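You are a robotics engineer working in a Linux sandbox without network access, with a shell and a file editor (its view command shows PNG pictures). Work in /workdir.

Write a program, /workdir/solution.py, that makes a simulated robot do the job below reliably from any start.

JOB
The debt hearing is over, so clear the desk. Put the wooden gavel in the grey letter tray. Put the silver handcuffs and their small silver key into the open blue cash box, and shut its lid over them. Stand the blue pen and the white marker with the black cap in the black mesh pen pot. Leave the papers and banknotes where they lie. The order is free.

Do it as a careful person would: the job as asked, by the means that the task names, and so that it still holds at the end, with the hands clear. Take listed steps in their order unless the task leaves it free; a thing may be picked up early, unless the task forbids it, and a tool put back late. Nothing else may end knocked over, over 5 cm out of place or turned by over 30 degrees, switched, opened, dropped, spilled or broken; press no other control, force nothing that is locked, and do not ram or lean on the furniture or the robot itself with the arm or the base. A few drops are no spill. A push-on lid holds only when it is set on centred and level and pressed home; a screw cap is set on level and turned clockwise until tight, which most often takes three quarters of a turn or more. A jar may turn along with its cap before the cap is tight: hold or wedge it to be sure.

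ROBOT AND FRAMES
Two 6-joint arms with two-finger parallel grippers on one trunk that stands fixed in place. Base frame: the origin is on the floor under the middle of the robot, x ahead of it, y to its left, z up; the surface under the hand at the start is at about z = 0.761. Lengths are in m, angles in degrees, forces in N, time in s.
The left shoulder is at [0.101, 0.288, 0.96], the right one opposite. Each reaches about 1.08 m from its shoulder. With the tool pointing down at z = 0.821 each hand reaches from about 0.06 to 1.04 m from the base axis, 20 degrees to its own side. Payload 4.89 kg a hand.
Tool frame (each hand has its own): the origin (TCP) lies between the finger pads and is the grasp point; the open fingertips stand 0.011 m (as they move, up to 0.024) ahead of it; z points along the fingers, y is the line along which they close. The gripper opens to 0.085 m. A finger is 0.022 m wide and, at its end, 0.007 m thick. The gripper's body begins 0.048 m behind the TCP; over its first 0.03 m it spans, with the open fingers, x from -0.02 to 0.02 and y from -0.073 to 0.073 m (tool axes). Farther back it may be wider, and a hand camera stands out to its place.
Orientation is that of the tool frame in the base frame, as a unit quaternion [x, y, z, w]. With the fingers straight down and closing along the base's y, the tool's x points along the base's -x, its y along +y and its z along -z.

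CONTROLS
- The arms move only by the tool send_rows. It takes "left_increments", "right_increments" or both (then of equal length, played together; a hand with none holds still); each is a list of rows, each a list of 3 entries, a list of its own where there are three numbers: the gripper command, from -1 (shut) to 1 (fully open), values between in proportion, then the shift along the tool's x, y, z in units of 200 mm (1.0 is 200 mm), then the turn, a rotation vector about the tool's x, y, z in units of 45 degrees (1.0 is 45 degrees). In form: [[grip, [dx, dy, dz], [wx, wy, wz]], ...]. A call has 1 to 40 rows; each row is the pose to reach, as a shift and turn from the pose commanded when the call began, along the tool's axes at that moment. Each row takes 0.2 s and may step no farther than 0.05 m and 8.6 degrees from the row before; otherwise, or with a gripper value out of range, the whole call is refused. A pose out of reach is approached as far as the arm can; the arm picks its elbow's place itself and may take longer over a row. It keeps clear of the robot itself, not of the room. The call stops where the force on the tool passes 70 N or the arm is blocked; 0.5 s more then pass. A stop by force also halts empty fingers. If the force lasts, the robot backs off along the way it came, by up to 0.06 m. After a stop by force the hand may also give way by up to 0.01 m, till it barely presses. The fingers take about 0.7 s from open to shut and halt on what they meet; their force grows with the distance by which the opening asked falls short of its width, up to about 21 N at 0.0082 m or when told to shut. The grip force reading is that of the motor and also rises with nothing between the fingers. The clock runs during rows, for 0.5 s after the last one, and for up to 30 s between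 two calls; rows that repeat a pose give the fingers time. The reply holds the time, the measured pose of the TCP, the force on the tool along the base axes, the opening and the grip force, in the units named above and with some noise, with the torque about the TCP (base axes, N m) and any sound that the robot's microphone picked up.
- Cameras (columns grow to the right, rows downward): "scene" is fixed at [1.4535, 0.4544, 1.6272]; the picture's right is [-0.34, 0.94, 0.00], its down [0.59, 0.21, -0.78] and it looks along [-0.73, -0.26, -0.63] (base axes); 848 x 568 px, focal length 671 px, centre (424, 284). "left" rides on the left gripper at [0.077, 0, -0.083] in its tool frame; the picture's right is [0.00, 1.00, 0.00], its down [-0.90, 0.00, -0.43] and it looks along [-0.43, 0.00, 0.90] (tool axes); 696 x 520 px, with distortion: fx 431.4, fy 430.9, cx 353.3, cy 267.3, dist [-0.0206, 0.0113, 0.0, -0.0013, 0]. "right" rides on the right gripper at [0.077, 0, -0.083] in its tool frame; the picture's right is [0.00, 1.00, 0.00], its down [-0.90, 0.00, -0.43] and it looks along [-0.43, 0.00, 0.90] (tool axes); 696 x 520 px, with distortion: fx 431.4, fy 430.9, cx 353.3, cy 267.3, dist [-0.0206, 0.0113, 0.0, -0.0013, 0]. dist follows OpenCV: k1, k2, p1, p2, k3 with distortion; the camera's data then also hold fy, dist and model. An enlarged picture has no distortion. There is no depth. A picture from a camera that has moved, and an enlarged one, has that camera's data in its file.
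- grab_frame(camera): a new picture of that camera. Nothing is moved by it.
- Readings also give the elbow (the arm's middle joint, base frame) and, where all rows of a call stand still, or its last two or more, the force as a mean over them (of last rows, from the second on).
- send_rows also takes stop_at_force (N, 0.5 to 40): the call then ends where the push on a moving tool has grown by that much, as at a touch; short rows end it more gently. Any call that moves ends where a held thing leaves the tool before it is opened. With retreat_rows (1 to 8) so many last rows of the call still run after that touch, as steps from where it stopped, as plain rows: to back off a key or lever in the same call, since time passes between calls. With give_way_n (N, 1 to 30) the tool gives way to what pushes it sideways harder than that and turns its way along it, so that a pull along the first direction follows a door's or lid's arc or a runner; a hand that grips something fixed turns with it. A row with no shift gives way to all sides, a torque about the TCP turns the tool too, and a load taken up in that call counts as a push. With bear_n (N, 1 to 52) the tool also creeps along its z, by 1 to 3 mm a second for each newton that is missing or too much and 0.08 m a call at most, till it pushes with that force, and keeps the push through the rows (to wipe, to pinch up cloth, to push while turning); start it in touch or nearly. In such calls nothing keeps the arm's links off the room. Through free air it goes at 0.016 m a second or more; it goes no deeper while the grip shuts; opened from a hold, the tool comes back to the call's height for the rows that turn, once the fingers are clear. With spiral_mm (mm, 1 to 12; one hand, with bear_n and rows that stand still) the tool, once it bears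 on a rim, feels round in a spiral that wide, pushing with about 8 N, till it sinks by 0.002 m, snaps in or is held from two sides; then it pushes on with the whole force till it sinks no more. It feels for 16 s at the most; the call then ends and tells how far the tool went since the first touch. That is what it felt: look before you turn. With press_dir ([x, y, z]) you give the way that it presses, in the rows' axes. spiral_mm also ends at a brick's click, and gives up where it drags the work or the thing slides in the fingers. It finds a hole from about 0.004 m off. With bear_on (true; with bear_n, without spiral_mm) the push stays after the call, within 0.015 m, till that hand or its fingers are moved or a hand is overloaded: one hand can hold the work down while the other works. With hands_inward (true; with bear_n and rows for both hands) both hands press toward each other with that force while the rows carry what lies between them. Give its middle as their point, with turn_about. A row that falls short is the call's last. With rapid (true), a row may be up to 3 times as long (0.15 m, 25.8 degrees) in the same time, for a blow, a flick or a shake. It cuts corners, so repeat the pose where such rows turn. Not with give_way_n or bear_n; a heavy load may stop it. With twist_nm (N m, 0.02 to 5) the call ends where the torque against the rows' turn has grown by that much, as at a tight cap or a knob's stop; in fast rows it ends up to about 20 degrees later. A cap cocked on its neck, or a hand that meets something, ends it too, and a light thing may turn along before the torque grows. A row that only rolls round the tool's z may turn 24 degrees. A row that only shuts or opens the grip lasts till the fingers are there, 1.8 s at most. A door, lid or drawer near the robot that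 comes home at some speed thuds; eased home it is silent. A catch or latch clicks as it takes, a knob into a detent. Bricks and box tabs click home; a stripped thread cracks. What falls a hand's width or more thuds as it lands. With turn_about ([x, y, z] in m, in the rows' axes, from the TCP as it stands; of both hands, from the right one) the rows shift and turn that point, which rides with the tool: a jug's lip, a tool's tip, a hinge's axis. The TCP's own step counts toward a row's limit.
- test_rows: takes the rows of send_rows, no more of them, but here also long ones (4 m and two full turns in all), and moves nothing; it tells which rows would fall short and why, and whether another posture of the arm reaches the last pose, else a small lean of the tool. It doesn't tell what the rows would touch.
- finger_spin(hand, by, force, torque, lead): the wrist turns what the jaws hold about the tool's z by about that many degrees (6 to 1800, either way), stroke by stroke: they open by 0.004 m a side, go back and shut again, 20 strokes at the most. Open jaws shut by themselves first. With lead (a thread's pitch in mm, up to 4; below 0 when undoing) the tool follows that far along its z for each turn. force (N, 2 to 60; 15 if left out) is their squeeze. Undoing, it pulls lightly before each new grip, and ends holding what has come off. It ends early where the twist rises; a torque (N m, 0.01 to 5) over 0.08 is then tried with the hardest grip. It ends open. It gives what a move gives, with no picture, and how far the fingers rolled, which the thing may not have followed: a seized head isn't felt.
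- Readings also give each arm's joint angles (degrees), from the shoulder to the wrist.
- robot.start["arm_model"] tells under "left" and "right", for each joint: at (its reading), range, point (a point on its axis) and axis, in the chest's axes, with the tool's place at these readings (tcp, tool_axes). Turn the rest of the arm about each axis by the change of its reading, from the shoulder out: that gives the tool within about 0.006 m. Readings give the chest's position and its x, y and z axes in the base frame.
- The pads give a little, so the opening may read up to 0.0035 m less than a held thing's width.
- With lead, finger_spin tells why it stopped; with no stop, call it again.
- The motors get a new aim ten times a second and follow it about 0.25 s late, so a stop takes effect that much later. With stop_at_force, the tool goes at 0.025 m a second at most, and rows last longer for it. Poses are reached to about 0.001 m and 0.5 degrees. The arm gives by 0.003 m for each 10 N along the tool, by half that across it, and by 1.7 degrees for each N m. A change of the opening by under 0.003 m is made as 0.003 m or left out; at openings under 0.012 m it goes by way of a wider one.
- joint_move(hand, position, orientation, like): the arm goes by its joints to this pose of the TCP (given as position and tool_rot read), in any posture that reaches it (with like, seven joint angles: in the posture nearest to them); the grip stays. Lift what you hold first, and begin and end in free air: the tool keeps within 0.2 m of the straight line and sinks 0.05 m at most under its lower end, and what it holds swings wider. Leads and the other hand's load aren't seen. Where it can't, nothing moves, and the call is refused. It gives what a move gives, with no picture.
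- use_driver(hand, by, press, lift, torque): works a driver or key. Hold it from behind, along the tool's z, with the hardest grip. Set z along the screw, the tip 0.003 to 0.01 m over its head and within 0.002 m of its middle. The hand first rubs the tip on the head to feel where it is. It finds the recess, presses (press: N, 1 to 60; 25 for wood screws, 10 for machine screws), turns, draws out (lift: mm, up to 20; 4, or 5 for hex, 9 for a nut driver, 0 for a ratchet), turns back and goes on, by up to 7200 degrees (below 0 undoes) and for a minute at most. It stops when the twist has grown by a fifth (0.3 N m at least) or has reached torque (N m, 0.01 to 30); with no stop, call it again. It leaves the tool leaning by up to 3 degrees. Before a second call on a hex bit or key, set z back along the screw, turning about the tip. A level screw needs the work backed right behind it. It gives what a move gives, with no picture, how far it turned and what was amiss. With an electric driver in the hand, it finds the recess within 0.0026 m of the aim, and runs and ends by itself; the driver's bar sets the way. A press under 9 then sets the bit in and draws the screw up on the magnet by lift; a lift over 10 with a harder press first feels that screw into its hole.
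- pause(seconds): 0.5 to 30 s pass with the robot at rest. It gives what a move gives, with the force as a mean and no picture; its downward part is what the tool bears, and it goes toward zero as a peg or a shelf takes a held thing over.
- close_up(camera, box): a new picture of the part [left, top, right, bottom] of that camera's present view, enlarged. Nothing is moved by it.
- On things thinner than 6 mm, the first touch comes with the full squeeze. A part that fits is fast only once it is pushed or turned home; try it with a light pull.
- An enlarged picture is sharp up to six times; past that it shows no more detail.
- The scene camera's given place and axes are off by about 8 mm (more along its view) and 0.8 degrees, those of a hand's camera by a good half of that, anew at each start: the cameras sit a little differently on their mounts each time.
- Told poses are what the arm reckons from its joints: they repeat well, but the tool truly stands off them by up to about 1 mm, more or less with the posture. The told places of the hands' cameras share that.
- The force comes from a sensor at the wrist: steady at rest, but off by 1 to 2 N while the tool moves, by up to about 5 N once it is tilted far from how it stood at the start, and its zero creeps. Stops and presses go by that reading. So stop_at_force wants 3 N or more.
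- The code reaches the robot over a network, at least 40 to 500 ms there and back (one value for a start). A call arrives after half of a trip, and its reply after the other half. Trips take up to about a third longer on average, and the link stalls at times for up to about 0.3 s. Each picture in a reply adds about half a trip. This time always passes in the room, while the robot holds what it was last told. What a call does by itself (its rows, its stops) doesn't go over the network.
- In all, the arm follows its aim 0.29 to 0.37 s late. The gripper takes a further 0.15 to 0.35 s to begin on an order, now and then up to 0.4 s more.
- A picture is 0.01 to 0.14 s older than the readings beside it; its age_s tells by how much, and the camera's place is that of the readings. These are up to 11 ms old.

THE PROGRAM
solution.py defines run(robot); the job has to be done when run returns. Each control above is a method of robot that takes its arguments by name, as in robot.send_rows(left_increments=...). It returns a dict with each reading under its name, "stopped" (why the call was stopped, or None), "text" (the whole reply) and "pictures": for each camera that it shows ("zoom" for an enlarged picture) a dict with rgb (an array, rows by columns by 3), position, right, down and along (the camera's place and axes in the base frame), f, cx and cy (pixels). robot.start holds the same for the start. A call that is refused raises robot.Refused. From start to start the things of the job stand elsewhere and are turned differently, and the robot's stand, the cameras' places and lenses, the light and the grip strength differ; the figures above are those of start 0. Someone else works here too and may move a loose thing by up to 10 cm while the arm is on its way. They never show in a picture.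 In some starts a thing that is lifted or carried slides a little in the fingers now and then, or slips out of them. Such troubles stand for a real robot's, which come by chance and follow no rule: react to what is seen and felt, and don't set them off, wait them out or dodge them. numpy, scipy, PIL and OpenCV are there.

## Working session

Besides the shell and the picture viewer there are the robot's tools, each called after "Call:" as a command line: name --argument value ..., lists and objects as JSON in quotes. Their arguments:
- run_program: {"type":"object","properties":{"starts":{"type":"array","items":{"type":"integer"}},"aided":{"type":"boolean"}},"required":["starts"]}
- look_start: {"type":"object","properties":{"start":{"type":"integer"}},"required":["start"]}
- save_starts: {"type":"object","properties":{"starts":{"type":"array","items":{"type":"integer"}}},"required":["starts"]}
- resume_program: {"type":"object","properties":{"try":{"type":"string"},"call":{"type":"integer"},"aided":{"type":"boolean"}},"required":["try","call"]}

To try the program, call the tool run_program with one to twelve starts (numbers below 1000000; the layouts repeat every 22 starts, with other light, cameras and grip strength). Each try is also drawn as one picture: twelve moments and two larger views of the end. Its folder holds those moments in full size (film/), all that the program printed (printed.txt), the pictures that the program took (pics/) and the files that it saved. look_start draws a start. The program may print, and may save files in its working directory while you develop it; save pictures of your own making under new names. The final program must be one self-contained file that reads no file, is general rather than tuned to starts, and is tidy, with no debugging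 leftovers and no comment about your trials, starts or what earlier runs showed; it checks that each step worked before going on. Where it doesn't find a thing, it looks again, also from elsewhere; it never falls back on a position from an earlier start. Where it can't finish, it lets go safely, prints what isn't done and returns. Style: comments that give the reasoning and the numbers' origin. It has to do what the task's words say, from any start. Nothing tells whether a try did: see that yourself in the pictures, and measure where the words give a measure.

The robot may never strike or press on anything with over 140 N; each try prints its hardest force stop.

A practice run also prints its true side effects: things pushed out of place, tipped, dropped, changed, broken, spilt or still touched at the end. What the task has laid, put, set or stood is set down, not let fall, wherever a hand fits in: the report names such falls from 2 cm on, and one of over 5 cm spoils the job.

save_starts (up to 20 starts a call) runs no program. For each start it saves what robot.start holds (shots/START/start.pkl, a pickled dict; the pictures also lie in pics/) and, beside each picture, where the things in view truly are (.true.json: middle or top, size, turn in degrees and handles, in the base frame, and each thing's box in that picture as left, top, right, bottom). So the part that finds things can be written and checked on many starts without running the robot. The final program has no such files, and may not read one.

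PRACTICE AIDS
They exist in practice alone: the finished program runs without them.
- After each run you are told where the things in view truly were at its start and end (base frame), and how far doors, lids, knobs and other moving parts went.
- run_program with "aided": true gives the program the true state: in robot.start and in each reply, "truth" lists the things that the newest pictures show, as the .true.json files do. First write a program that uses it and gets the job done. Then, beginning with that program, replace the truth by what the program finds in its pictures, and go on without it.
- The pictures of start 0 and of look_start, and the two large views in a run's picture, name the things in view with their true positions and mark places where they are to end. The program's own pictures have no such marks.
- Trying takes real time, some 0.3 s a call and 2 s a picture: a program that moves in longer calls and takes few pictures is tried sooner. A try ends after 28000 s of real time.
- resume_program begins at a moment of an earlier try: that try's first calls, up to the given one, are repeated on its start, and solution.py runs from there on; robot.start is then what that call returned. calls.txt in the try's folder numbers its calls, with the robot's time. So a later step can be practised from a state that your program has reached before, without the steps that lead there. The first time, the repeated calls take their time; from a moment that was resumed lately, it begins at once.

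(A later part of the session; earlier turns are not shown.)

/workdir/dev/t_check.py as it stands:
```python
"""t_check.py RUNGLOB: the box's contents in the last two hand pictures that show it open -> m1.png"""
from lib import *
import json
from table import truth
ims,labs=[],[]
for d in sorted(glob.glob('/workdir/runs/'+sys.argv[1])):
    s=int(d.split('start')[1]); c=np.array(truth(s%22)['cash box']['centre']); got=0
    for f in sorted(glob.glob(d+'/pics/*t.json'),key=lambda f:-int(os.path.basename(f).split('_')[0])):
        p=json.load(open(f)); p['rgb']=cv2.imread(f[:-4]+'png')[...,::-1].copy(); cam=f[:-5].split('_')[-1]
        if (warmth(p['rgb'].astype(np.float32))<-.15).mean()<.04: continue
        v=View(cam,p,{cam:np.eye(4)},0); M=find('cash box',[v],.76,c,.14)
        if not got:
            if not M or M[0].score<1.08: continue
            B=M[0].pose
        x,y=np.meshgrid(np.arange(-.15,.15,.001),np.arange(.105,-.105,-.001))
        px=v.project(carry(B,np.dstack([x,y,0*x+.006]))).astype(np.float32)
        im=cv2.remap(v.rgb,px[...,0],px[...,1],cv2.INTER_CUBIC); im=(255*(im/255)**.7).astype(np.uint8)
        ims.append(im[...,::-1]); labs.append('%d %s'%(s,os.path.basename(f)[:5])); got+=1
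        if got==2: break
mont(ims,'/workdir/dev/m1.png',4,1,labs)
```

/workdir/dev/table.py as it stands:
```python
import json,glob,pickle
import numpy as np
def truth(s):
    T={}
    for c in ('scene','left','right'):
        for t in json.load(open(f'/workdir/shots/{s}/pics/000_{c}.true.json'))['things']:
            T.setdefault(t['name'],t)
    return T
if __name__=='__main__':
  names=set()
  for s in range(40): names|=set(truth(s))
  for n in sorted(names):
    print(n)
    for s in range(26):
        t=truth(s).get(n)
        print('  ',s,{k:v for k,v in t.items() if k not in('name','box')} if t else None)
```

Call:
run_program --starts '[3014,3015,3016,3017,3018,3019,3020,3021,3022,3023,3024]'

```text
start 3014: the program ran to its end; ended at 522 s after 265 calls; force stops 0; side effects: none; picture: runs/024_start3014/film.png
truly, at the start (base frame, m): gavel middle [1.002, 0.091, 0.785], turned -110.0 degrees; tray top [0.517, -0.279, 0.765], turned -65.0 degrees; handcuffs middle [0.886, 0.166, 0.766], turned -87.0 degrees; cash box middle [0.452, 0.425, 0.788], turned 22.0 degrees; handcuff key middle [0.383, 0.26, 0.763], turned 111.0 degrees; cash box lid middle [0.404, 0.545, 0.895], turned to 105.0 degrees (shut 0.0, open 105.0); pen middle [0.803, -0.243, 0.766], turned -2.0 degrees; pen pot middle [0.647, -0.028, 0.81], turned -139.0 degrees; marker pen middle [0.803, -0.182, 0.77], turned 13.0 degrees
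truly, at the end (base frame, m): gavel middle [0.516, -0.279, 0.789], turned 176.0 degrees; tray top [0.517, -0.279, 0.765], turned -65.0 degrees; cash box middle [0.452, 0.425, 0.788], turned 22.0 degrees; cash box lid middle [0.453, 0.423, 0.838], turned to -0.0 degrees (shut 0.0, open 105.0); pen middle [0.652, -0.026, 0.824], turned -159.0 degrees; pen pot middle [0.647, -0.028, 0.81], turned -139.0 degrees; marker pen middle [0.638, -0.011, 0.832], turned 150.0 degrees
truly, parts that move: cash box lid turns from 0 (shut) to 105 (open) degrees: 105 at the start, -0 to 105 on the way, -0 at the end; chain link turns from 0 (shut) to 100 (open) degrees: 2.7 at the start, 2.7 to 2.7 on the way, 2.7 at the end; chain link turns from 0 (shut) to 100 (open) degrees: -2 at the start, -2 to -2 on the way, -2 at the end; chain swivel turns from 0 (shut) to 180 (open) degrees: -5.5 at the start, -48.3 to -1.9 on the way, -26.9 at the end; chain link turns from 0 (shut) to 100 (open) degrees: 1.8 at the start, 1.8 to 1.9 on the way, 1.9 at the end; right cuff turns from 0 (shut) to 180 (open) degrees: -1 at the start, -1 to 282.6 on the way, 197.4 at the end; left cuff bow turns from 0 (shut) to 110 (open) degrees: 0 at the start, 0 to 0 on the way, 0 at the end; chain swivel turns from 0 (shut) to 180 (open) degrees: -5.5 at the start, -5.5 to -5.5 on the way, -5.5 at the end
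pen: stopped in row 5 (right hand): the held thing left the tool; the commanded pose is now the measured one
The desk is cleared.

start 3015: the program ran to its end; ended at 536 s after 269 calls; force stops 0; side effects: none; picture: runs/024_start3015/film.png
truly, at the start (base frame, m): gavel middle [0.993, 0.017, 0.786], turned -111.0 degrees; tray top [0.523, -0.51, 0.766], turned -111.0 degrees; handcuffs middle [0.879, 0.094, 0.767], turned -88.0 degrees; cash box middle [0.508, 0.51, 0.789], turned -86.0 degrees; handcuff key middle [0.575, 0.015, 0.764], turned -61.0 degrees; cash box lid middle [0.637, 0.52, 0.896], turned to 105.0 degrees (shut 0.0, open 105.0); pen middle [0.776, -0.243, 0.767], turned -69.0 degrees; pen pot middle [0.512, -0.09, 0.811], turned 104.0 degrees; marker pen middle [0.909, -0.201, 0.771], turned 0.0 degrees
truly, at the end (base frame, m): gavel middle [0.524, -0.51, 0.79], turned -49.0 degrees; tray top [0.523, -0.51, 0.766], turned -111.0 degrees; cash box middle [0.508, 0.51, 0.789], turned -86.0 degrees; cash box lid middle [0.505, 0.51, 0.839], turned to -0.0 degrees (shut 0.0, open 105.0); pen middle [0.515, -0.077, 0.826], turned 22.0 degrees; pen pot middle [0.512, -0.09, 0.811], turned 104.0 degrees; marker pen middle [0.512, -0.103, 0.83], turned 70.0 degrees
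truly, parts that move: cash box lid turns from 0 (shut) to 105 (open) degrees: 105 at the start, -0 to 105 on the way, -0 at the end; chain link turns from 0 (shut) to 100 (open) degrees: 2.7 at the start, 2.7 to 2.7 on the way, 2.7 at the end; chain link turns from 0 (shut) to 100 (open) degrees: -2 at the start, -2 to -2 on the way, -2 at the end; left cuff bow turns from 0 (shut) to 110 (open) degrees: 0 at the start, 0 to 0 on the way, -0 at the end; chain swivel turns from 0 (shut) to 180 (open) degrees: -5.5 at the start, -122.9 to -5.5 on the way, -121.5 at the end; chain link turns from 0 (shut) to 100 (open) degrees: 1.8 at the start, 1.8 to 1.8 on the way, 1.8 at the end; right cuff turns from 0 (shut) to 180 (open) degrees: -1 at the start, -11 to 111.6 on the way, 5.8 at the end; right cuff bow turns from 0 (shut) to 110 (open) degrees: 0 at the start, 0 to 0 on the way, -0 at the end
The desk is cleared.

start 3016: the program ran to its end; ended at 573 s after 321 calls; force stops 0; side effects: none; picture: runs/024_start3016/film.png
truly, at the start (base frame, m): gavel middle [0.958, 0.049, 0.776], turned -115.0 degrees; tray top [0.355, -0.27, 0.756], turned -172.0 degrees; handcuffs middle [0.849, 0.133, 0.757], turned -92.0 degrees; cash box middle [0.571, 0.358, 0.779], turned 82.0 degrees; handcuff key middle [0.353, 0.239, 0.754], turned 92.0 degrees; cash box lid middle [0.443, 0.376, 0.886], turned to 105.0 degrees (shut 0.0, open 105.0); pen middle [0.727, -0.254, 0.757], turned 171.0 degrees; pen pot middle [0.336, -0.021, 0.801], turned 0.0 degrees; marker pen middle [0.76, -0.174, 0.761], turned -170.0 degrees; letter tray middle [0.355, -0.27, 0.785], turned -172.0 degrees
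truly, at the end (base frame, m): gavel middle [0.354, -0.271, 0.78], turned -110.0 degrees; tray top [0.355, -0.27, 0.756], turned -172.0 degrees; cash box middle [0.572, 0.358, 0.779], turned 82.0 degrees; cash box lid middle [0.574, 0.357, 0.829], turned to -0.0 degrees (shut 0.0, open 105.0); pen middle [0.331, -0.029, 0.817], turned -152.0 degrees; pen pot middle [0.332, -0.019, 0.801], turned -2.0 degrees; marker pen middle [0.318, -0.012, 0.821], turned 159.0 degrees
truly, parts that move: cash box lid turns from 0 (shut) to 105 (open) degrees: 105 at the start, -0 to 105 on the way, -0 at the end; chain swivel turns from 0 (shut) to 180 (open) degrees: -5.5 at the start, -5.5 to -5.5 on the way, -5.5 at the end; chain link turns from 0 (shut) to 100 (open) degrees: 2.7 at the start, 2.7 to 2.7 on the way, 2.7 at the end; chain link turns from 0 (shut) to 100 (open) degrees: -2 at the start, -2 to -2 on the way, -2 at the end; chain link turns from 0 (shut) to 100 (open) degrees: 1.8 at the start, 1.8 to 1.9 on the way, 1.9 at the end; left cuff bow turns from 0 (shut) to 110 (open) degrees: 0 at the start, 0 to 0 on the way, 0 at the end; chain swivel turns from 0 (shut) to 100 (open) degrees: 2.2 at the start, 2.2 to 2.2 on the way, 2.2 at the end; right cuff turns from 0 (shut) to 180 (open) degrees: -1 at the start, -1 to 133.6 on the way, 4.8 at the end
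marker: stopped in row 1 (right hand): the held thing left the tool; the commanded pose is now the measured one
marker: the fingers stand 0.0000 m apart, so they do not hold it properly
The desk is cleared.

start 3017: the program ran to its end; ended at 434 s after 231 calls; force stops 0; side effects: none; picture: runs/024_start3017/film.png
truly, at the start (base frame, m): gavel middle [0.973, -0.026, 0.775], turned -107.0 degrees; tray top [0.517, -0.478, 0.755], turned -173.0 degrees; handcuffs middle [0.854, 0.042, 0.755], turned -84.0 degrees; cash box middle [0.429, 0.237, 0.777], turned -48.0 degrees; handcuff key middle [0.341, -0.079, 0.753], turned 83.0 degrees; cash box lid middle [0.525, 0.325, 0.885], turned to 105.0 degrees (shut 0.0, open 105.0); pen middle [0.847, -0.357, 0.756], turned -145.0 degrees; pen pot middle [0.343, -0.179, 0.8], turned 119.0 degrees; marker pen middle [0.808, -0.282, 0.76], turned -172.0 degrees; letter tray middle [0.517, -0.478, 0.783], turned -173.0 degrees
truly, at the end (base frame, m): gavel middle [0.51, -0.489, 0.779], turned 67.0 degrees; tray top [0.517, -0.478, 0.755], turned -173.0 degrees; cash box middle [0.429, 0.237, 0.777], turned -48.0 degrees; cash box lid middle [0.427, 0.236, 0.827], turned to -0.0 degrees (shut 0.0, open 105.0); pen middle [0.338, -0.178, 0.814], turned 176.0 degrees; pen pot middle [0.343, -0.18, 0.8], turned 119.0 degrees; marker pen middle [0.34, -0.195, 0.821], turned -83.0 degrees
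truly, parts that move: cash box lid turns from 0 (shut) to 105 (open) degrees: 105 at the start, -0 to 105 on the way, -0 at the end; left cuff bow turns from 0 (shut) to 110 (open) degrees: 0 at the start, 0 to 0 on the way, 0 at the end; left release lever slides from 0 (shut) to 3 (open) mm: -0 at the start, -0 to -0 on the way, -0 at the end; chain swivel turns from 0 (shut) to 100 (open) degrees: 2.2 at the start, -20.8 to 2.2 on the way, -20.8 at the end; chain link turns from 0 (shut) to 100 (open) degrees: 1.8 at the start, 1.8 to 1.9 on the way, 1.9 at the end; chain link turns from 0 (shut) to 100 (open) degrees: -2 at the start, -2 to -2 on the way, -2 at the end; chain link turns from 0 (shut) to 100 (open) degrees: 2.7 at the start, 2.7 to 2.7 on the way, 2.7 at the end; right cuff turns from 0 (shut) to 180 (open) degrees: -1 at the start, -1 to 153.5 on the way, 151.6 at the end
marker: stopped in row 17 (right hand): the held thing left the tool; the commanded pose is now the measured one
The desk is cleared.

start 3018: the program ran to its end; ended at 504 s after 249 calls; force stops 0; side effects: none; picture: runs/024_start3018/film.png
truly, at the start (base frame, m): gavel middle [0.934, -0.02, 0.786], turned -116.0 degrees; tray top [0.361, -0.342, 0.765], turned -25.0 degrees; handcuffs middle [0.827, 0.066, 0.766], turned -93.0 degrees; cash box middle [0.497, 0.507, 0.788], turned -80.0 degrees; handcuff key middle [0.503, 0.083, 0.763], turned -157.0 degrees; cash box lid middle [0.625, 0.53, 0.896], turned to 105.0 degrees (shut 0.0, open 105.0); pen middle [0.695, -0.228, 0.766], turned -4.0 degrees; pen pot middle [0.476, -0.07, 0.81], turned -31.0 degrees; marker pen middle [0.636, -0.343, 0.771], turned -94.0 degrees
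truly, at the end (base frame, m): gavel middle [0.363, -0.343, 0.789], turned -143.0 degrees; tray top [0.361, -0.342, 0.766], turned -25.0 degrees; cash box middle [0.497, 0.507, 0.788], turned -80.0 degrees; cash box lid middle [0.495, 0.507, 0.838], turned to -0.0 degrees (shut 0.0, open 105.0); pen middle [0.475, -0.075, 0.832], turned -78.0 degrees; pen pot middle [0.477, -0.073, 0.81], turned -31.0 degrees; marker pen middle [0.482, -0.088, 0.831], turned 104.0 degrees
truly, parts that move: cash box lid turns from 0 (shut) to 105 (open) degrees: 105 at the start, -0 to 105 on the way, -0 at the end; left cuff bow turns from 0 (shut) to 110 (open) degrees: 0 at the start, 0 to 0 on the way, -0 at the end; chain swivel turns from 0 (shut) to 180 (open) degrees: -5.5 at the start, -133.2 to -5.4 on the way, -129.5 at the end; chain link turns from 0 (shut) to 100 (open) degrees: 2.7 at the start, -46.7 to 2.7 on the way, -46.7 at the end; left release lever slides from 0 (shut) to 3 (open) mm: -0 at the start, -0 to -0 on the way, -0 at the end; chain swivel turns from 0 (shut) to 100 (open) degrees: 2.2 at the start, -22 to 2.2 on the way, -22 at the end; chain link turns from 0 (shut) to 100 (open) degrees: 1.8 at the start, 1.8 to 1.9 on the way, 1.9 at the end; right cuff bow turns from 0 (shut) to 110 (open) degrees: 0 at the start, 0 to 0 on the way, -0 at the end
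The desk is cleared.

start 3019: the program ran to its end; ended at 520 s after 281 calls; force stops 0; side effects: none; picture: runs/024_start3019/film.png
truly, at the start (base frame, m): gavel middle [0.956, 0.015, 0.782], turned -108.0 degrees; tray top [0.485, -0.366, 0.761], turned -33.0 degrees; handcuffs middle [0.839, 0.086, 0.762], turned -85.0 degrees; cash box middle [0.542, 0.39, 0.784], turned 98.0 degrees; handcuff key middle [0.356, 0.054, 0.759], turned 100.0 degrees; cash box lid middle [0.413, 0.372, 0.892], turned to 105.0 degrees (shut 0.0, open 105.0); pen middle [0.796, -0.322, 0.763], turned -23.0 degrees; pen pot middle [0.464, 0.169, 0.806], turned 16.0 degrees; marker pen middle [0.748, -0.22, 0.767], turned -22.0 degrees
truly, at the end (base frame, m): gavel middle [0.484, -0.365, 0.785], turned -151.0 degrees; tray top [0.485, -0.366, 0.762], turned -33.0 degrees; cash box middle [0.542, 0.39, 0.784], turned 98.0 degrees; cash box lid middle [0.544, 0.39, 0.834], turned to -0.0 degrees (shut 0.0, open 105.0); pen middle [0.474, 0.161, 0.821], turned 0.0 degrees; pen pot middle [0.468, 0.17, 0.806], turned 17.0 degrees; marker pen middle [0.483, 0.174, 0.827], turned 9.0 degrees
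truly, parts that move: cash box lid turns from 0 (shut) to 105 (open) degrees: 105 at the start, -0 to 105 on the way, -0 at the end; chain swivel turns from 0 (shut) to 180 (open) degrees: -5.5 at the start, -149.6 to -5.5 on the way, -134 at the end; left cuff bow turns from 0 (shut) to 110 (open) degrees: 0 at the start, 0 to 0 on the way, 0 at the end; chain link turns from 0 (shut) to 100 (open) degrees: 2.7 at the start, -68 to 2.7 on the way, -67.9 at the end; left release lever slides from 0 (shut) to 3 (open) mm: -0 at the start, -0 to -0 on the way, -0 at the end; chain swivel turns from 0 (shut) to 100 (open) degrees: 2.2 at the start, -24.9 to 2.2 on the way, -9.5 at the end; chain link turns from 0 (shut) to 100 (open) degrees: 1.8 at the start, 1.8 to 1.8 on the way, 1.8 at the end; chain link turns from 0 (shut) to 100 (open) degrees: -2 at the start, -2 to -2 on the way, -2 at the end
The desk is cleared.

start 3020: the program ran to its end; ended at 1142 s after 665 calls; force stops 0; side effects: in tray was pushed out of place; picture: runs/024_start3020/film.png
truly, at the start (base frame, m): gavel middle [0.948, 0.048, 0.785], turned -112.0 degrees; tray top [0.502, -0.27, 0.764], turned 7.0 degrees; handcuffs middle [0.835, 0.126, 0.765], turned -89.0 degrees; cash box middle [0.374, 0.5, 0.787], turned -108.0 degrees; handcuff key middle [0.381, 0.123, 0.762], turned 89.0 degrees; cash box lid middle [0.498, 0.46, 0.895], turned to 105.0 degrees (shut 0.0, open 105.0); pen middle [0.766, -0.277, 0.766], turned -27.0 degrees; pen pot middle [0.532, 0.257, 0.809], turned 128.0 degrees; marker pen middle [0.881, -0.165, 0.77], turned 11.0 degrees
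truly, at the end (base frame, m): gavel middle [0.44, -0.387, 0.788], turned -124.0 degrees; tray top [0.443, -0.385, 0.765], turned -7.0 degrees; cash box middle [0.374, 0.5, 0.787], turned -108.0 degrees; cash box lid middle [0.372, 0.501, 0.837], turned to -0.0 degrees (shut 0.0, open 105.0); pen middle [0.54, 0.257, 0.832], turned -8.0 degrees; pen pot middle [0.536, 0.257, 0.809], turned 128.0 degrees; marker pen middle [0.554, 0.258, 0.831], turned 173.0 degrees
truly, parts that move: cash box lid turns from 0 (shut) to 105 (open) degrees: 105 at the start, -0 to 105 on the way, -0 at the end; chain swivel turns from 0 (shut) to 180 (open) degrees: -5.5 at the start, -35.7 to 43.1 on the way, 42.5 at the end; chain link turns from 0 (shut) to 100 (open) degrees: 2.7 at the start, 2.7 to 2.7 on the way, 2.7 at the end; chain link turns from 0 (shut) to 100 (open) degrees: -2 at the start, -2 to -2 on the way, -2 at the end; left cuff bow turns from 0 (shut) to 110 (open) degrees: 0 at the start, 0 to 0 on the way, -0 at the end; chain link turns from 0 (shut) to 100 (open) degrees: 1.8 at the start, 1.8 to 1.8 on the way, 1.8 at the end; right cuff turns from 0 (shut) to 180 (open) degrees: -1 at the start, -1 to 163 on the way, 163 at the end; left release lever slides from 0 (shut) to 3 (open) mm: -0 at the start, -0 to -0 on the way, -0 at the end
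key: stopped in row 12 (left hand): the held thing left the tool; the commanded pose is now the measured one
pen: stopped in row 5 (right hand): the held thing left the tool; the commanded pose is now the measured one
pen: neither hand can get at it
pen: neither hand can get at it
pen: neither hand can get at it
pen: neither hand can get at it
pen: neither hand can get at it
pen: neither hand can get at it
pen: neither hand can get at it
The desk is cleared.

start 3021: the program ran to its end; ended at 536 s after 244 calls; force stops 0; side effects: none; picture: runs/024_start3021/film.png
truly, at the start (base frame, m): gavel middle [0.98, -0.083, 0.784], turned -118.0 degrees; tray top [0.547, -0.488, 0.764], turned 172.0 degrees; handcuffs middle [0.876, 0.006, 0.765], turned -95.0 degrees; cash box middle [0.555, 0.35, 0.787], turned 85.0 degrees; handcuff key middle [0.305, 0.045, 0.762], turned -108.0 degrees; cash box lid middle [0.426, 0.361, 0.894], turned to 105.0 degrees (shut 0.0, open 105.0); pen middle [0.766, -0.389, 0.765], turned -33.0 degrees; pen pot middle [0.478, -0.012, 0.809], turned 160.0 degrees; marker pen middle [0.778, -0.289, 0.769], turned 154.0 degrees
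truly, at the end (base frame, m): gavel middle [0.55, -0.487, 0.788], turned 55.0 degrees; tray top [0.547, -0.488, 0.764], turned 172.0 degrees; cash box middle [0.556, 0.35, 0.787], turned 85.0 degrees; cash box lid middle [0.558, 0.35, 0.837], turned to -0.0 degrees (shut 0.0, open 105.0); pen middle [0.484, -0.012, 0.824], turned 4.0 degrees; pen pot middle [0.478, -0.016, 0.809], turned 160.0 degrees; marker pen middle [0.487, -0.033, 0.83], turned 77.0 degrees
truly, parts that move: cash box lid turns from 0 (shut) to 105 (open) degrees: 105 at the start, -0 to 105 on the way, -0 at the end; left release lever slides from 0 (shut) to 3 (open) mm: -0 at the start, -0 to -0 on the way, -0 at the end; chain link turns from 0 (shut) to 100 (open) degrees: 1.8 at the start, 1.8 to 1.8 on the way, 1.8 at the end; chain link turns from 0 (shut) to 100 (open) degrees: -2 at the start, -2 to -2 on the way, -2 at the end; chain link turns from 0 (shut) to 100 (open) degrees: 2.7 at the start, 2.7 to 2.7 on the way, 2.7 at the end; right cuff turns from 0 (shut) to 180 (open) degrees: -1 at the start, -1 to 26.2 on the way, 25.6 at the end; right cuff bow turns from 0 (shut) to 110 (open) degrees: 0 at the start, 0 to 0 on the way, -0 at the end; chain swivel turns from 0 (shut) to 180 (open) degrees: -5.5 at the start, -5.6 to -5.3 on the way, -5.3 at the end
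The desk is cleared.

start 3022: the program ran to its end; ended at 507 s after 260 calls; force stops 0; side effects: none; picture: runs/024_start3022/film.png
truly, at the start (base frame, m): gavel middle [0.989, -0.19, 0.785], turned -117.0 degrees; tray top [0.435, -0.401, 0.765], turned 30.0 degrees; handcuffs middle [0.885, -0.101, 0.766], turned -95.0 degrees; cash box middle [0.639, 0.16, 0.788], turned 75.0 degrees; handcuff key middle [0.667, -0.129, 0.763], turned 137.0 degrees; cash box lid middle [0.513, 0.194, 0.895], turned to 105.0 degrees (shut 0.0, open 105.0); pen middle [0.84, -0.523, 0.766], turned -3.0 degrees; pen pot middle [0.434, -0.08, 0.81], turned 36.0 degrees; marker pen middle [0.755, -0.434, 0.77], turned 5.0 degrees; letter tray middle [0.435, -0.401, 0.794], turned 30.0 degrees
truly, at the end (base frame, m): gavel middle [0.43, -0.398, 0.789], turned 95.0 degrees; tray top [0.435, -0.401, 0.765], turned 30.0 degrees; cash box middle [0.639, 0.16, 0.788], turned 75.0 degrees; cash box lid middle [0.641, 0.16, 0.838], turned to -0.0 degrees (shut 0.0, open 105.0); pen middle [0.427, -0.084, 0.824], turned 74.0 degrees; pen pot middle [0.434, -0.081, 0.81], turned 37.0 degrees; marker pen middle [0.438, -0.096, 0.83], turned -99.0 degrees
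truly, parts that move: cash box lid turns from 0 (shut) to 105 (open) degrees: 105 at the start, -0 to 105 on the way, -0 at the end; chain link turns from 0 (shut) to 100 (open) degrees: 2.7 at the start, 2.7 to 2.7 on the way, 2.7 at the end; chain swivel turns from 0 (shut) to 180 (open) degrees: -5.5 at the start, -5.5 to -5.5 on the way, -5.5 at the end; chain link turns from 0 (shut) to 100 (open) degrees: -2 at the start, -2 to -2 on the way, -2 at the end; chain link turns from 0 (shut) to 100 (open) degrees: 1.8 at the start, 1.8 to 1.8 on the way, 1.8 at the end; right release lever slides from 0 (shut) to 3 (open) mm: -0 at the start, -0 to -0 on the way, -0 at the end; chain swivel turns from 0 (shut) to 100 (open) degrees: 2.2 at the start, 2.2 to 2.2 on the way, 2.2 at the end; left cuff bow turns from 0 (shut) to 110 (open) degrees: 0 at the start, 0 to 0 on the way, 0 at the end
The desk is cleared.

start 3023: the program ran to its end; ended at 645 s after 313 calls; force stops 0; side effects: none; picture: runs/024_start3023/film.png
truly, at the start (base frame, m): gavel middle [0.945, -0.164, 0.774], turned -116.0 degrees; tray top [0.373, -0.51, 0.754], turned 9.0 degrees; handcuffs middle [0.84, -0.077, 0.755], turned -94.0 degrees; cash box middle [0.478, 0.042, 0.777], turned -128.0 degrees; handcuff key middle [0.279, 0.007, 0.752], turned -162.0 degrees; cash box lid middle [0.581, -0.037, 0.884], turned to 105.0 degrees (shut 0.0, open 105.0); pen middle [0.737, -0.474, 0.755], turned -32.0 degrees; pen pot middle [0.487, -0.221, 0.799], turned 7.0 degrees; marker pen middle [0.716, -0.412, 0.759], turned 6.0 degrees; letter tray middle [0.373, -0.51, 0.783], turned 9.0 degrees
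truly, at the end (base frame, m): gavel middle [0.377, -0.507, 0.778], turned 73.0 degrees; tray top [0.373, -0.51, 0.754], turned 9.0 degrees; cash box middle [0.478, 0.042, 0.777], turned -128.0 degrees; cash box lid middle [0.476, 0.044, 0.827], turned to -0.0 degrees (shut 0.0, open 105.0); pen middle [0.476, -0.22, 0.814], turned 34.0 degrees; pen pot middle [0.485, -0.225, 0.799], turned 6.0 degrees; marker pen middle [0.481, -0.239, 0.819], turned 70.0 degrees
truly, parts that move: cash box lid turns from 0 (shut) to 105 (open) degrees: 105 at the start, -0 to 105 on the way, -0 at the end; chain link turns from 0 (shut) to 100 (open) degrees: 2.7 at the start, 2.7 to 2.7 on the way, 2.7 at the end; chain swivel turns from 0 (shut) to 180 (open) degrees: -5.5 at the start, -5.5 to -5.5 on the way, -5.5 at the end; chain link turns from 0 (shut) to 100 (open) degrees: -2 at the start, -2 to -2 on the way, -2 at the end; chain link turns from 0 (shut) to 100 (open) degrees: 1.8 at the start, 1.8 to 1.9 on the way, 1.9 at the end; chain swivel turns from 0 (shut) to 100 (open) degrees: 2.2 at the start, 2.2 to 2.2 on the way, 2.2 at the end; right cuff turns from 0 (shut) to 180 (open) degrees: -1 at the start, -108.8 to 3.7 on the way, 3.5 at the end; left cuff bow turns from 0 (shut) to 110 (open) degrees: 0 at the start, 0 to 0 on the way, 0 at the end
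key: stopped in row 3 (right hand): the held thing left the tool; the commanded pose is now the measured one
key: stopped in row 11 (right hand): the held thing left the tool; the commanded pose is now the measured one
key: stopped in row 11 (right hand): the held thing left the tool; the commanded pose is now the measured one
marker: things are no longer where they were seen
The desk is cleared.

start 3024: the program ran to its end; ended at 467 s after 244 calls; force stops 0; side effects: none; picture: runs/024_start3024/film.png
truly, at the start (base frame, m): gavel middle [0.931, -0.057, 0.775], turned -117.0 degrees; tray top [0.426, -0.524, 0.755], turned 105.0 degrees; handcuffs middle [0.826, 0.031, 0.756], turned -94.0 degrees; cash box middle [0.513, 0.44, 0.778], turned -121.0 degrees; handcuff key middle [0.35, -0.096, 0.753], turned -152.0 degrees; cash box lid middle [0.625, 0.374, 0.885], turned to 105.0 degrees (shut 0.0, open 105.0); pen middle [0.723, -0.366, 0.756], turned -32.0 degrees; pen pot middle [0.431, 0.001, 0.8], turned 38.0 degrees; marker pen middle [0.725, -0.274, 0.76], turned -168.0 degrees; highlighter middle [0.774, 0.282, 0.76], turned -19.0 degrees; calculator middle [0.831, 0.389, 0.761], turned -102.0 degrees; ruler middle [0.709, 0.597, 0.753], turned -93.0 degrees
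truly, at the end (base frame, m): gavel middle [0.413, -0.521, 0.779], turned -13.0 degrees; tray top [0.426, -0.524, 0.755], turned 105.0 degrees; cash box middle [0.513, 0.44, 0.778], turned -121.0 degrees; cash box lid middle [0.511, 0.441, 0.828], turned to -0.0 degrees (shut 0.0, open 105.0); pen middle [0.431, -0.006, 0.814], turned 79.0 degrees; pen pot middle [0.436, -0.001, 0.8], turned 39.0 degrees; marker pen middle [0.448, -0.012, 0.82], turned -172.0 degrees
truly, parts that move: cash box lid turns from 0 (shut) to 105 (open) degrees: 105 at the start, -0 to 105 on the way, -0 at the end; left release lever slides from 0 (shut) to 3 (open) mm: -0 at the start, -0 to -0 on the way, -0 at the end; chain swivel turns from 0 (shut) to 100 (open) degrees: 2.2 at the start, -15.1 to 2.2 on the way, -15 at the end; chain link turns from 0 (shut) to 100 (open) degrees: 1.8 at the start, 1.8 to 1.9 on the way, 1.9 at the end; chain link turns from 0 (shut) to 100 (open) degrees: -2 at the start, -2 to -2 on the way, -2 at the end; right cuff turns from 0 (shut) to 180 (open) degrees: -1 at the start, -1 to 5.4 on the way, 5.2 at the end; right cuff bow turns from 0 (shut) to 110 (open) degrees: 0 at the start, 0 to 0 on the way, 0 at the end; chain link turns from 0 (shut) to 100 (open) degrees: 2.7 at the start, 2.7 to 2.7 on the way, 2.7 at the end
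The desk is cleared.
```

```bash
cd /workdir/dev; python t_check.py '024_*'; cat ../runs/024_start3020/printed.txt | cut -c1-80 | uniq -c
```

```text
      1 key: stopped in row 12 (left hand): the held thing left the tool; the commanded 
      1 pen: stopped in row 5 (right hand): the held thing left the tool; the commanded 
      7 pen: neither hand can get at it
      1 The desk is cleared.
```

View /workdir/dev/m1.png

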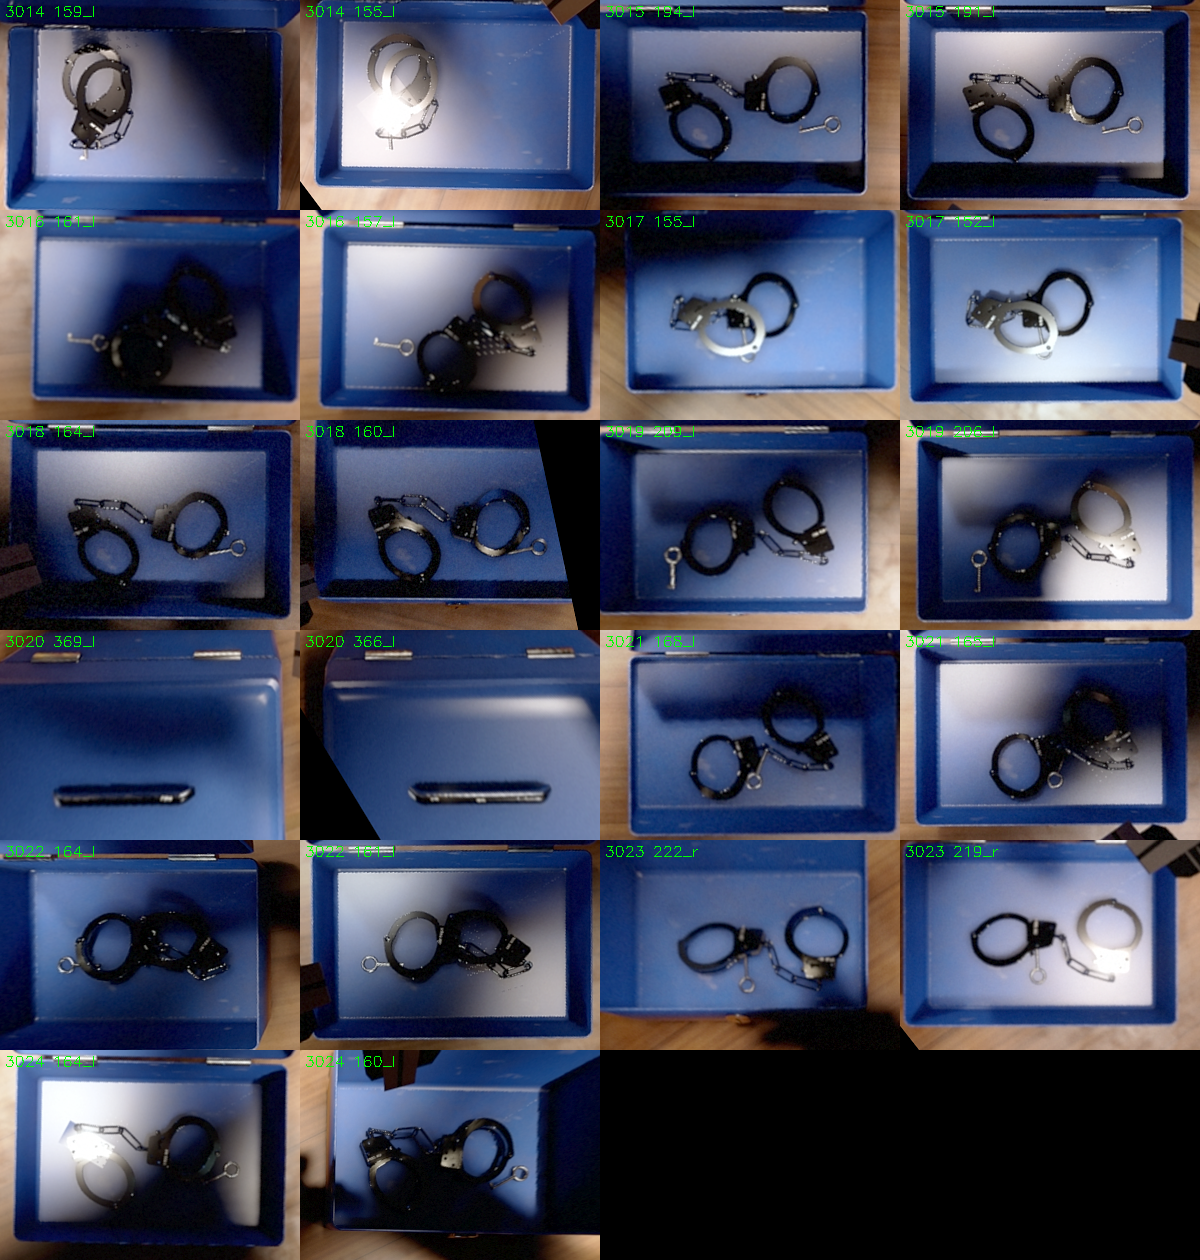

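View /workdir/runs/024_start3020/film.png

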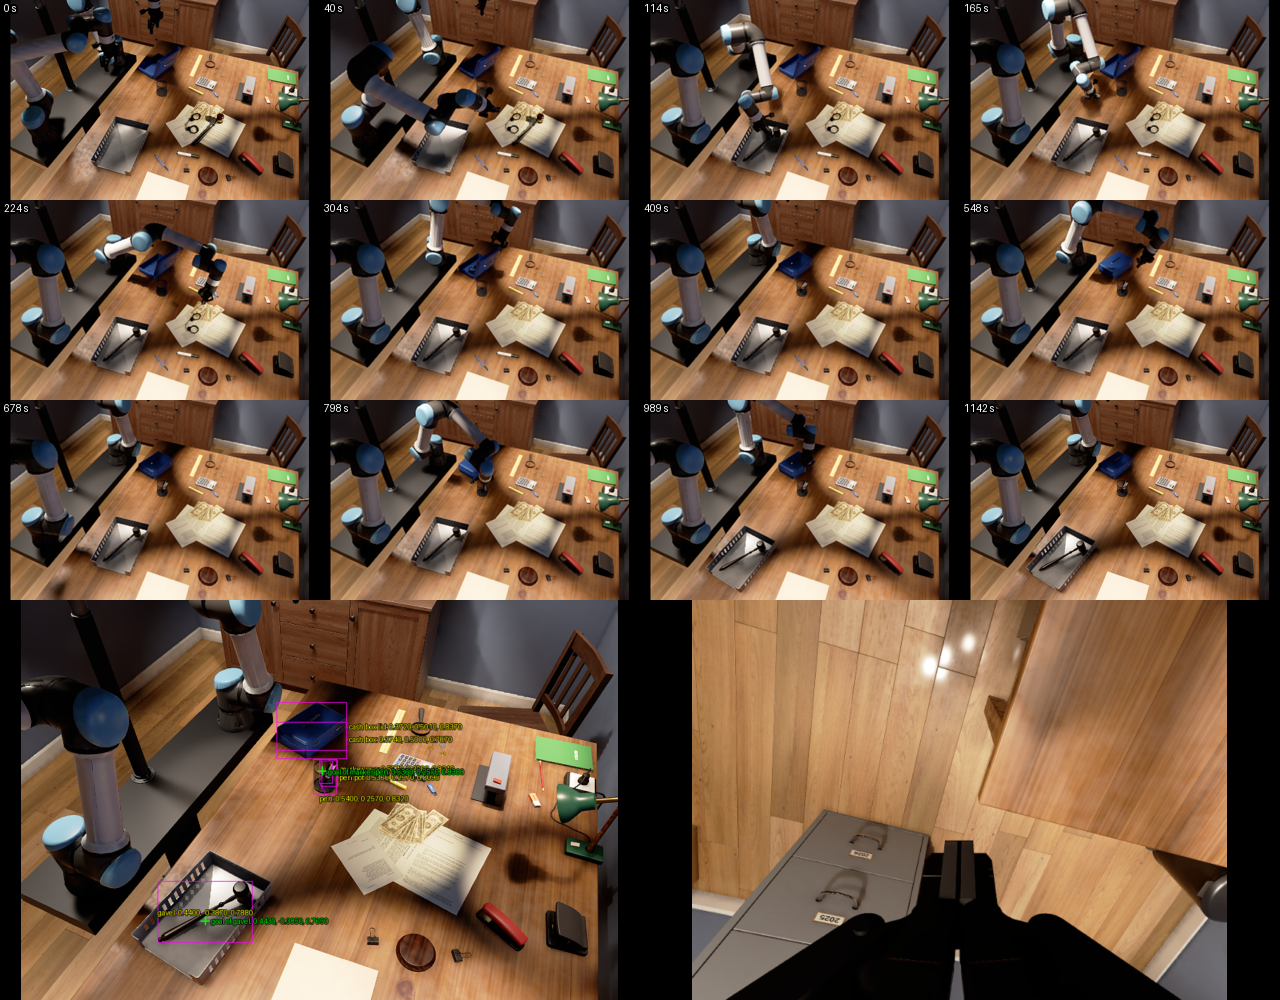

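```bash
cd /workdir; ls; ls runs | tail -15; cat runs/024_start3020/printed.txt; wc -l runs/024_start3020/calls.txt; ls runs/024_start3020/pics | wc -l
```

```text
__pycache__
dev
pics
runs
shots
solution.py
start0
023_start2006
023_start2008
023_start2010
023_start2014
024_start3014
024_start3015
024_start3016
024_start3017
024_start3018
024_start3019
024_start3020
024_start3021
024_start3022
024_start3023
024_start3024
key: stopped in row 12 (left hand): the held thing left the tool; the commanded pose is now the measured one
pen: stopped in row 5 (right hand): the held thing left the tool; the commanded pose is now the measured one
pen: neither hand can get at it
pen: neither hand can get at it
pen: neither hand can get at it
pen: neither hand can get at it
pen: neither hand can get at it
pen: neither hand can get at it
pen: neither hand can get at it
The desk is cleared.
665 runs/024_start3020/calls.txt
338
```

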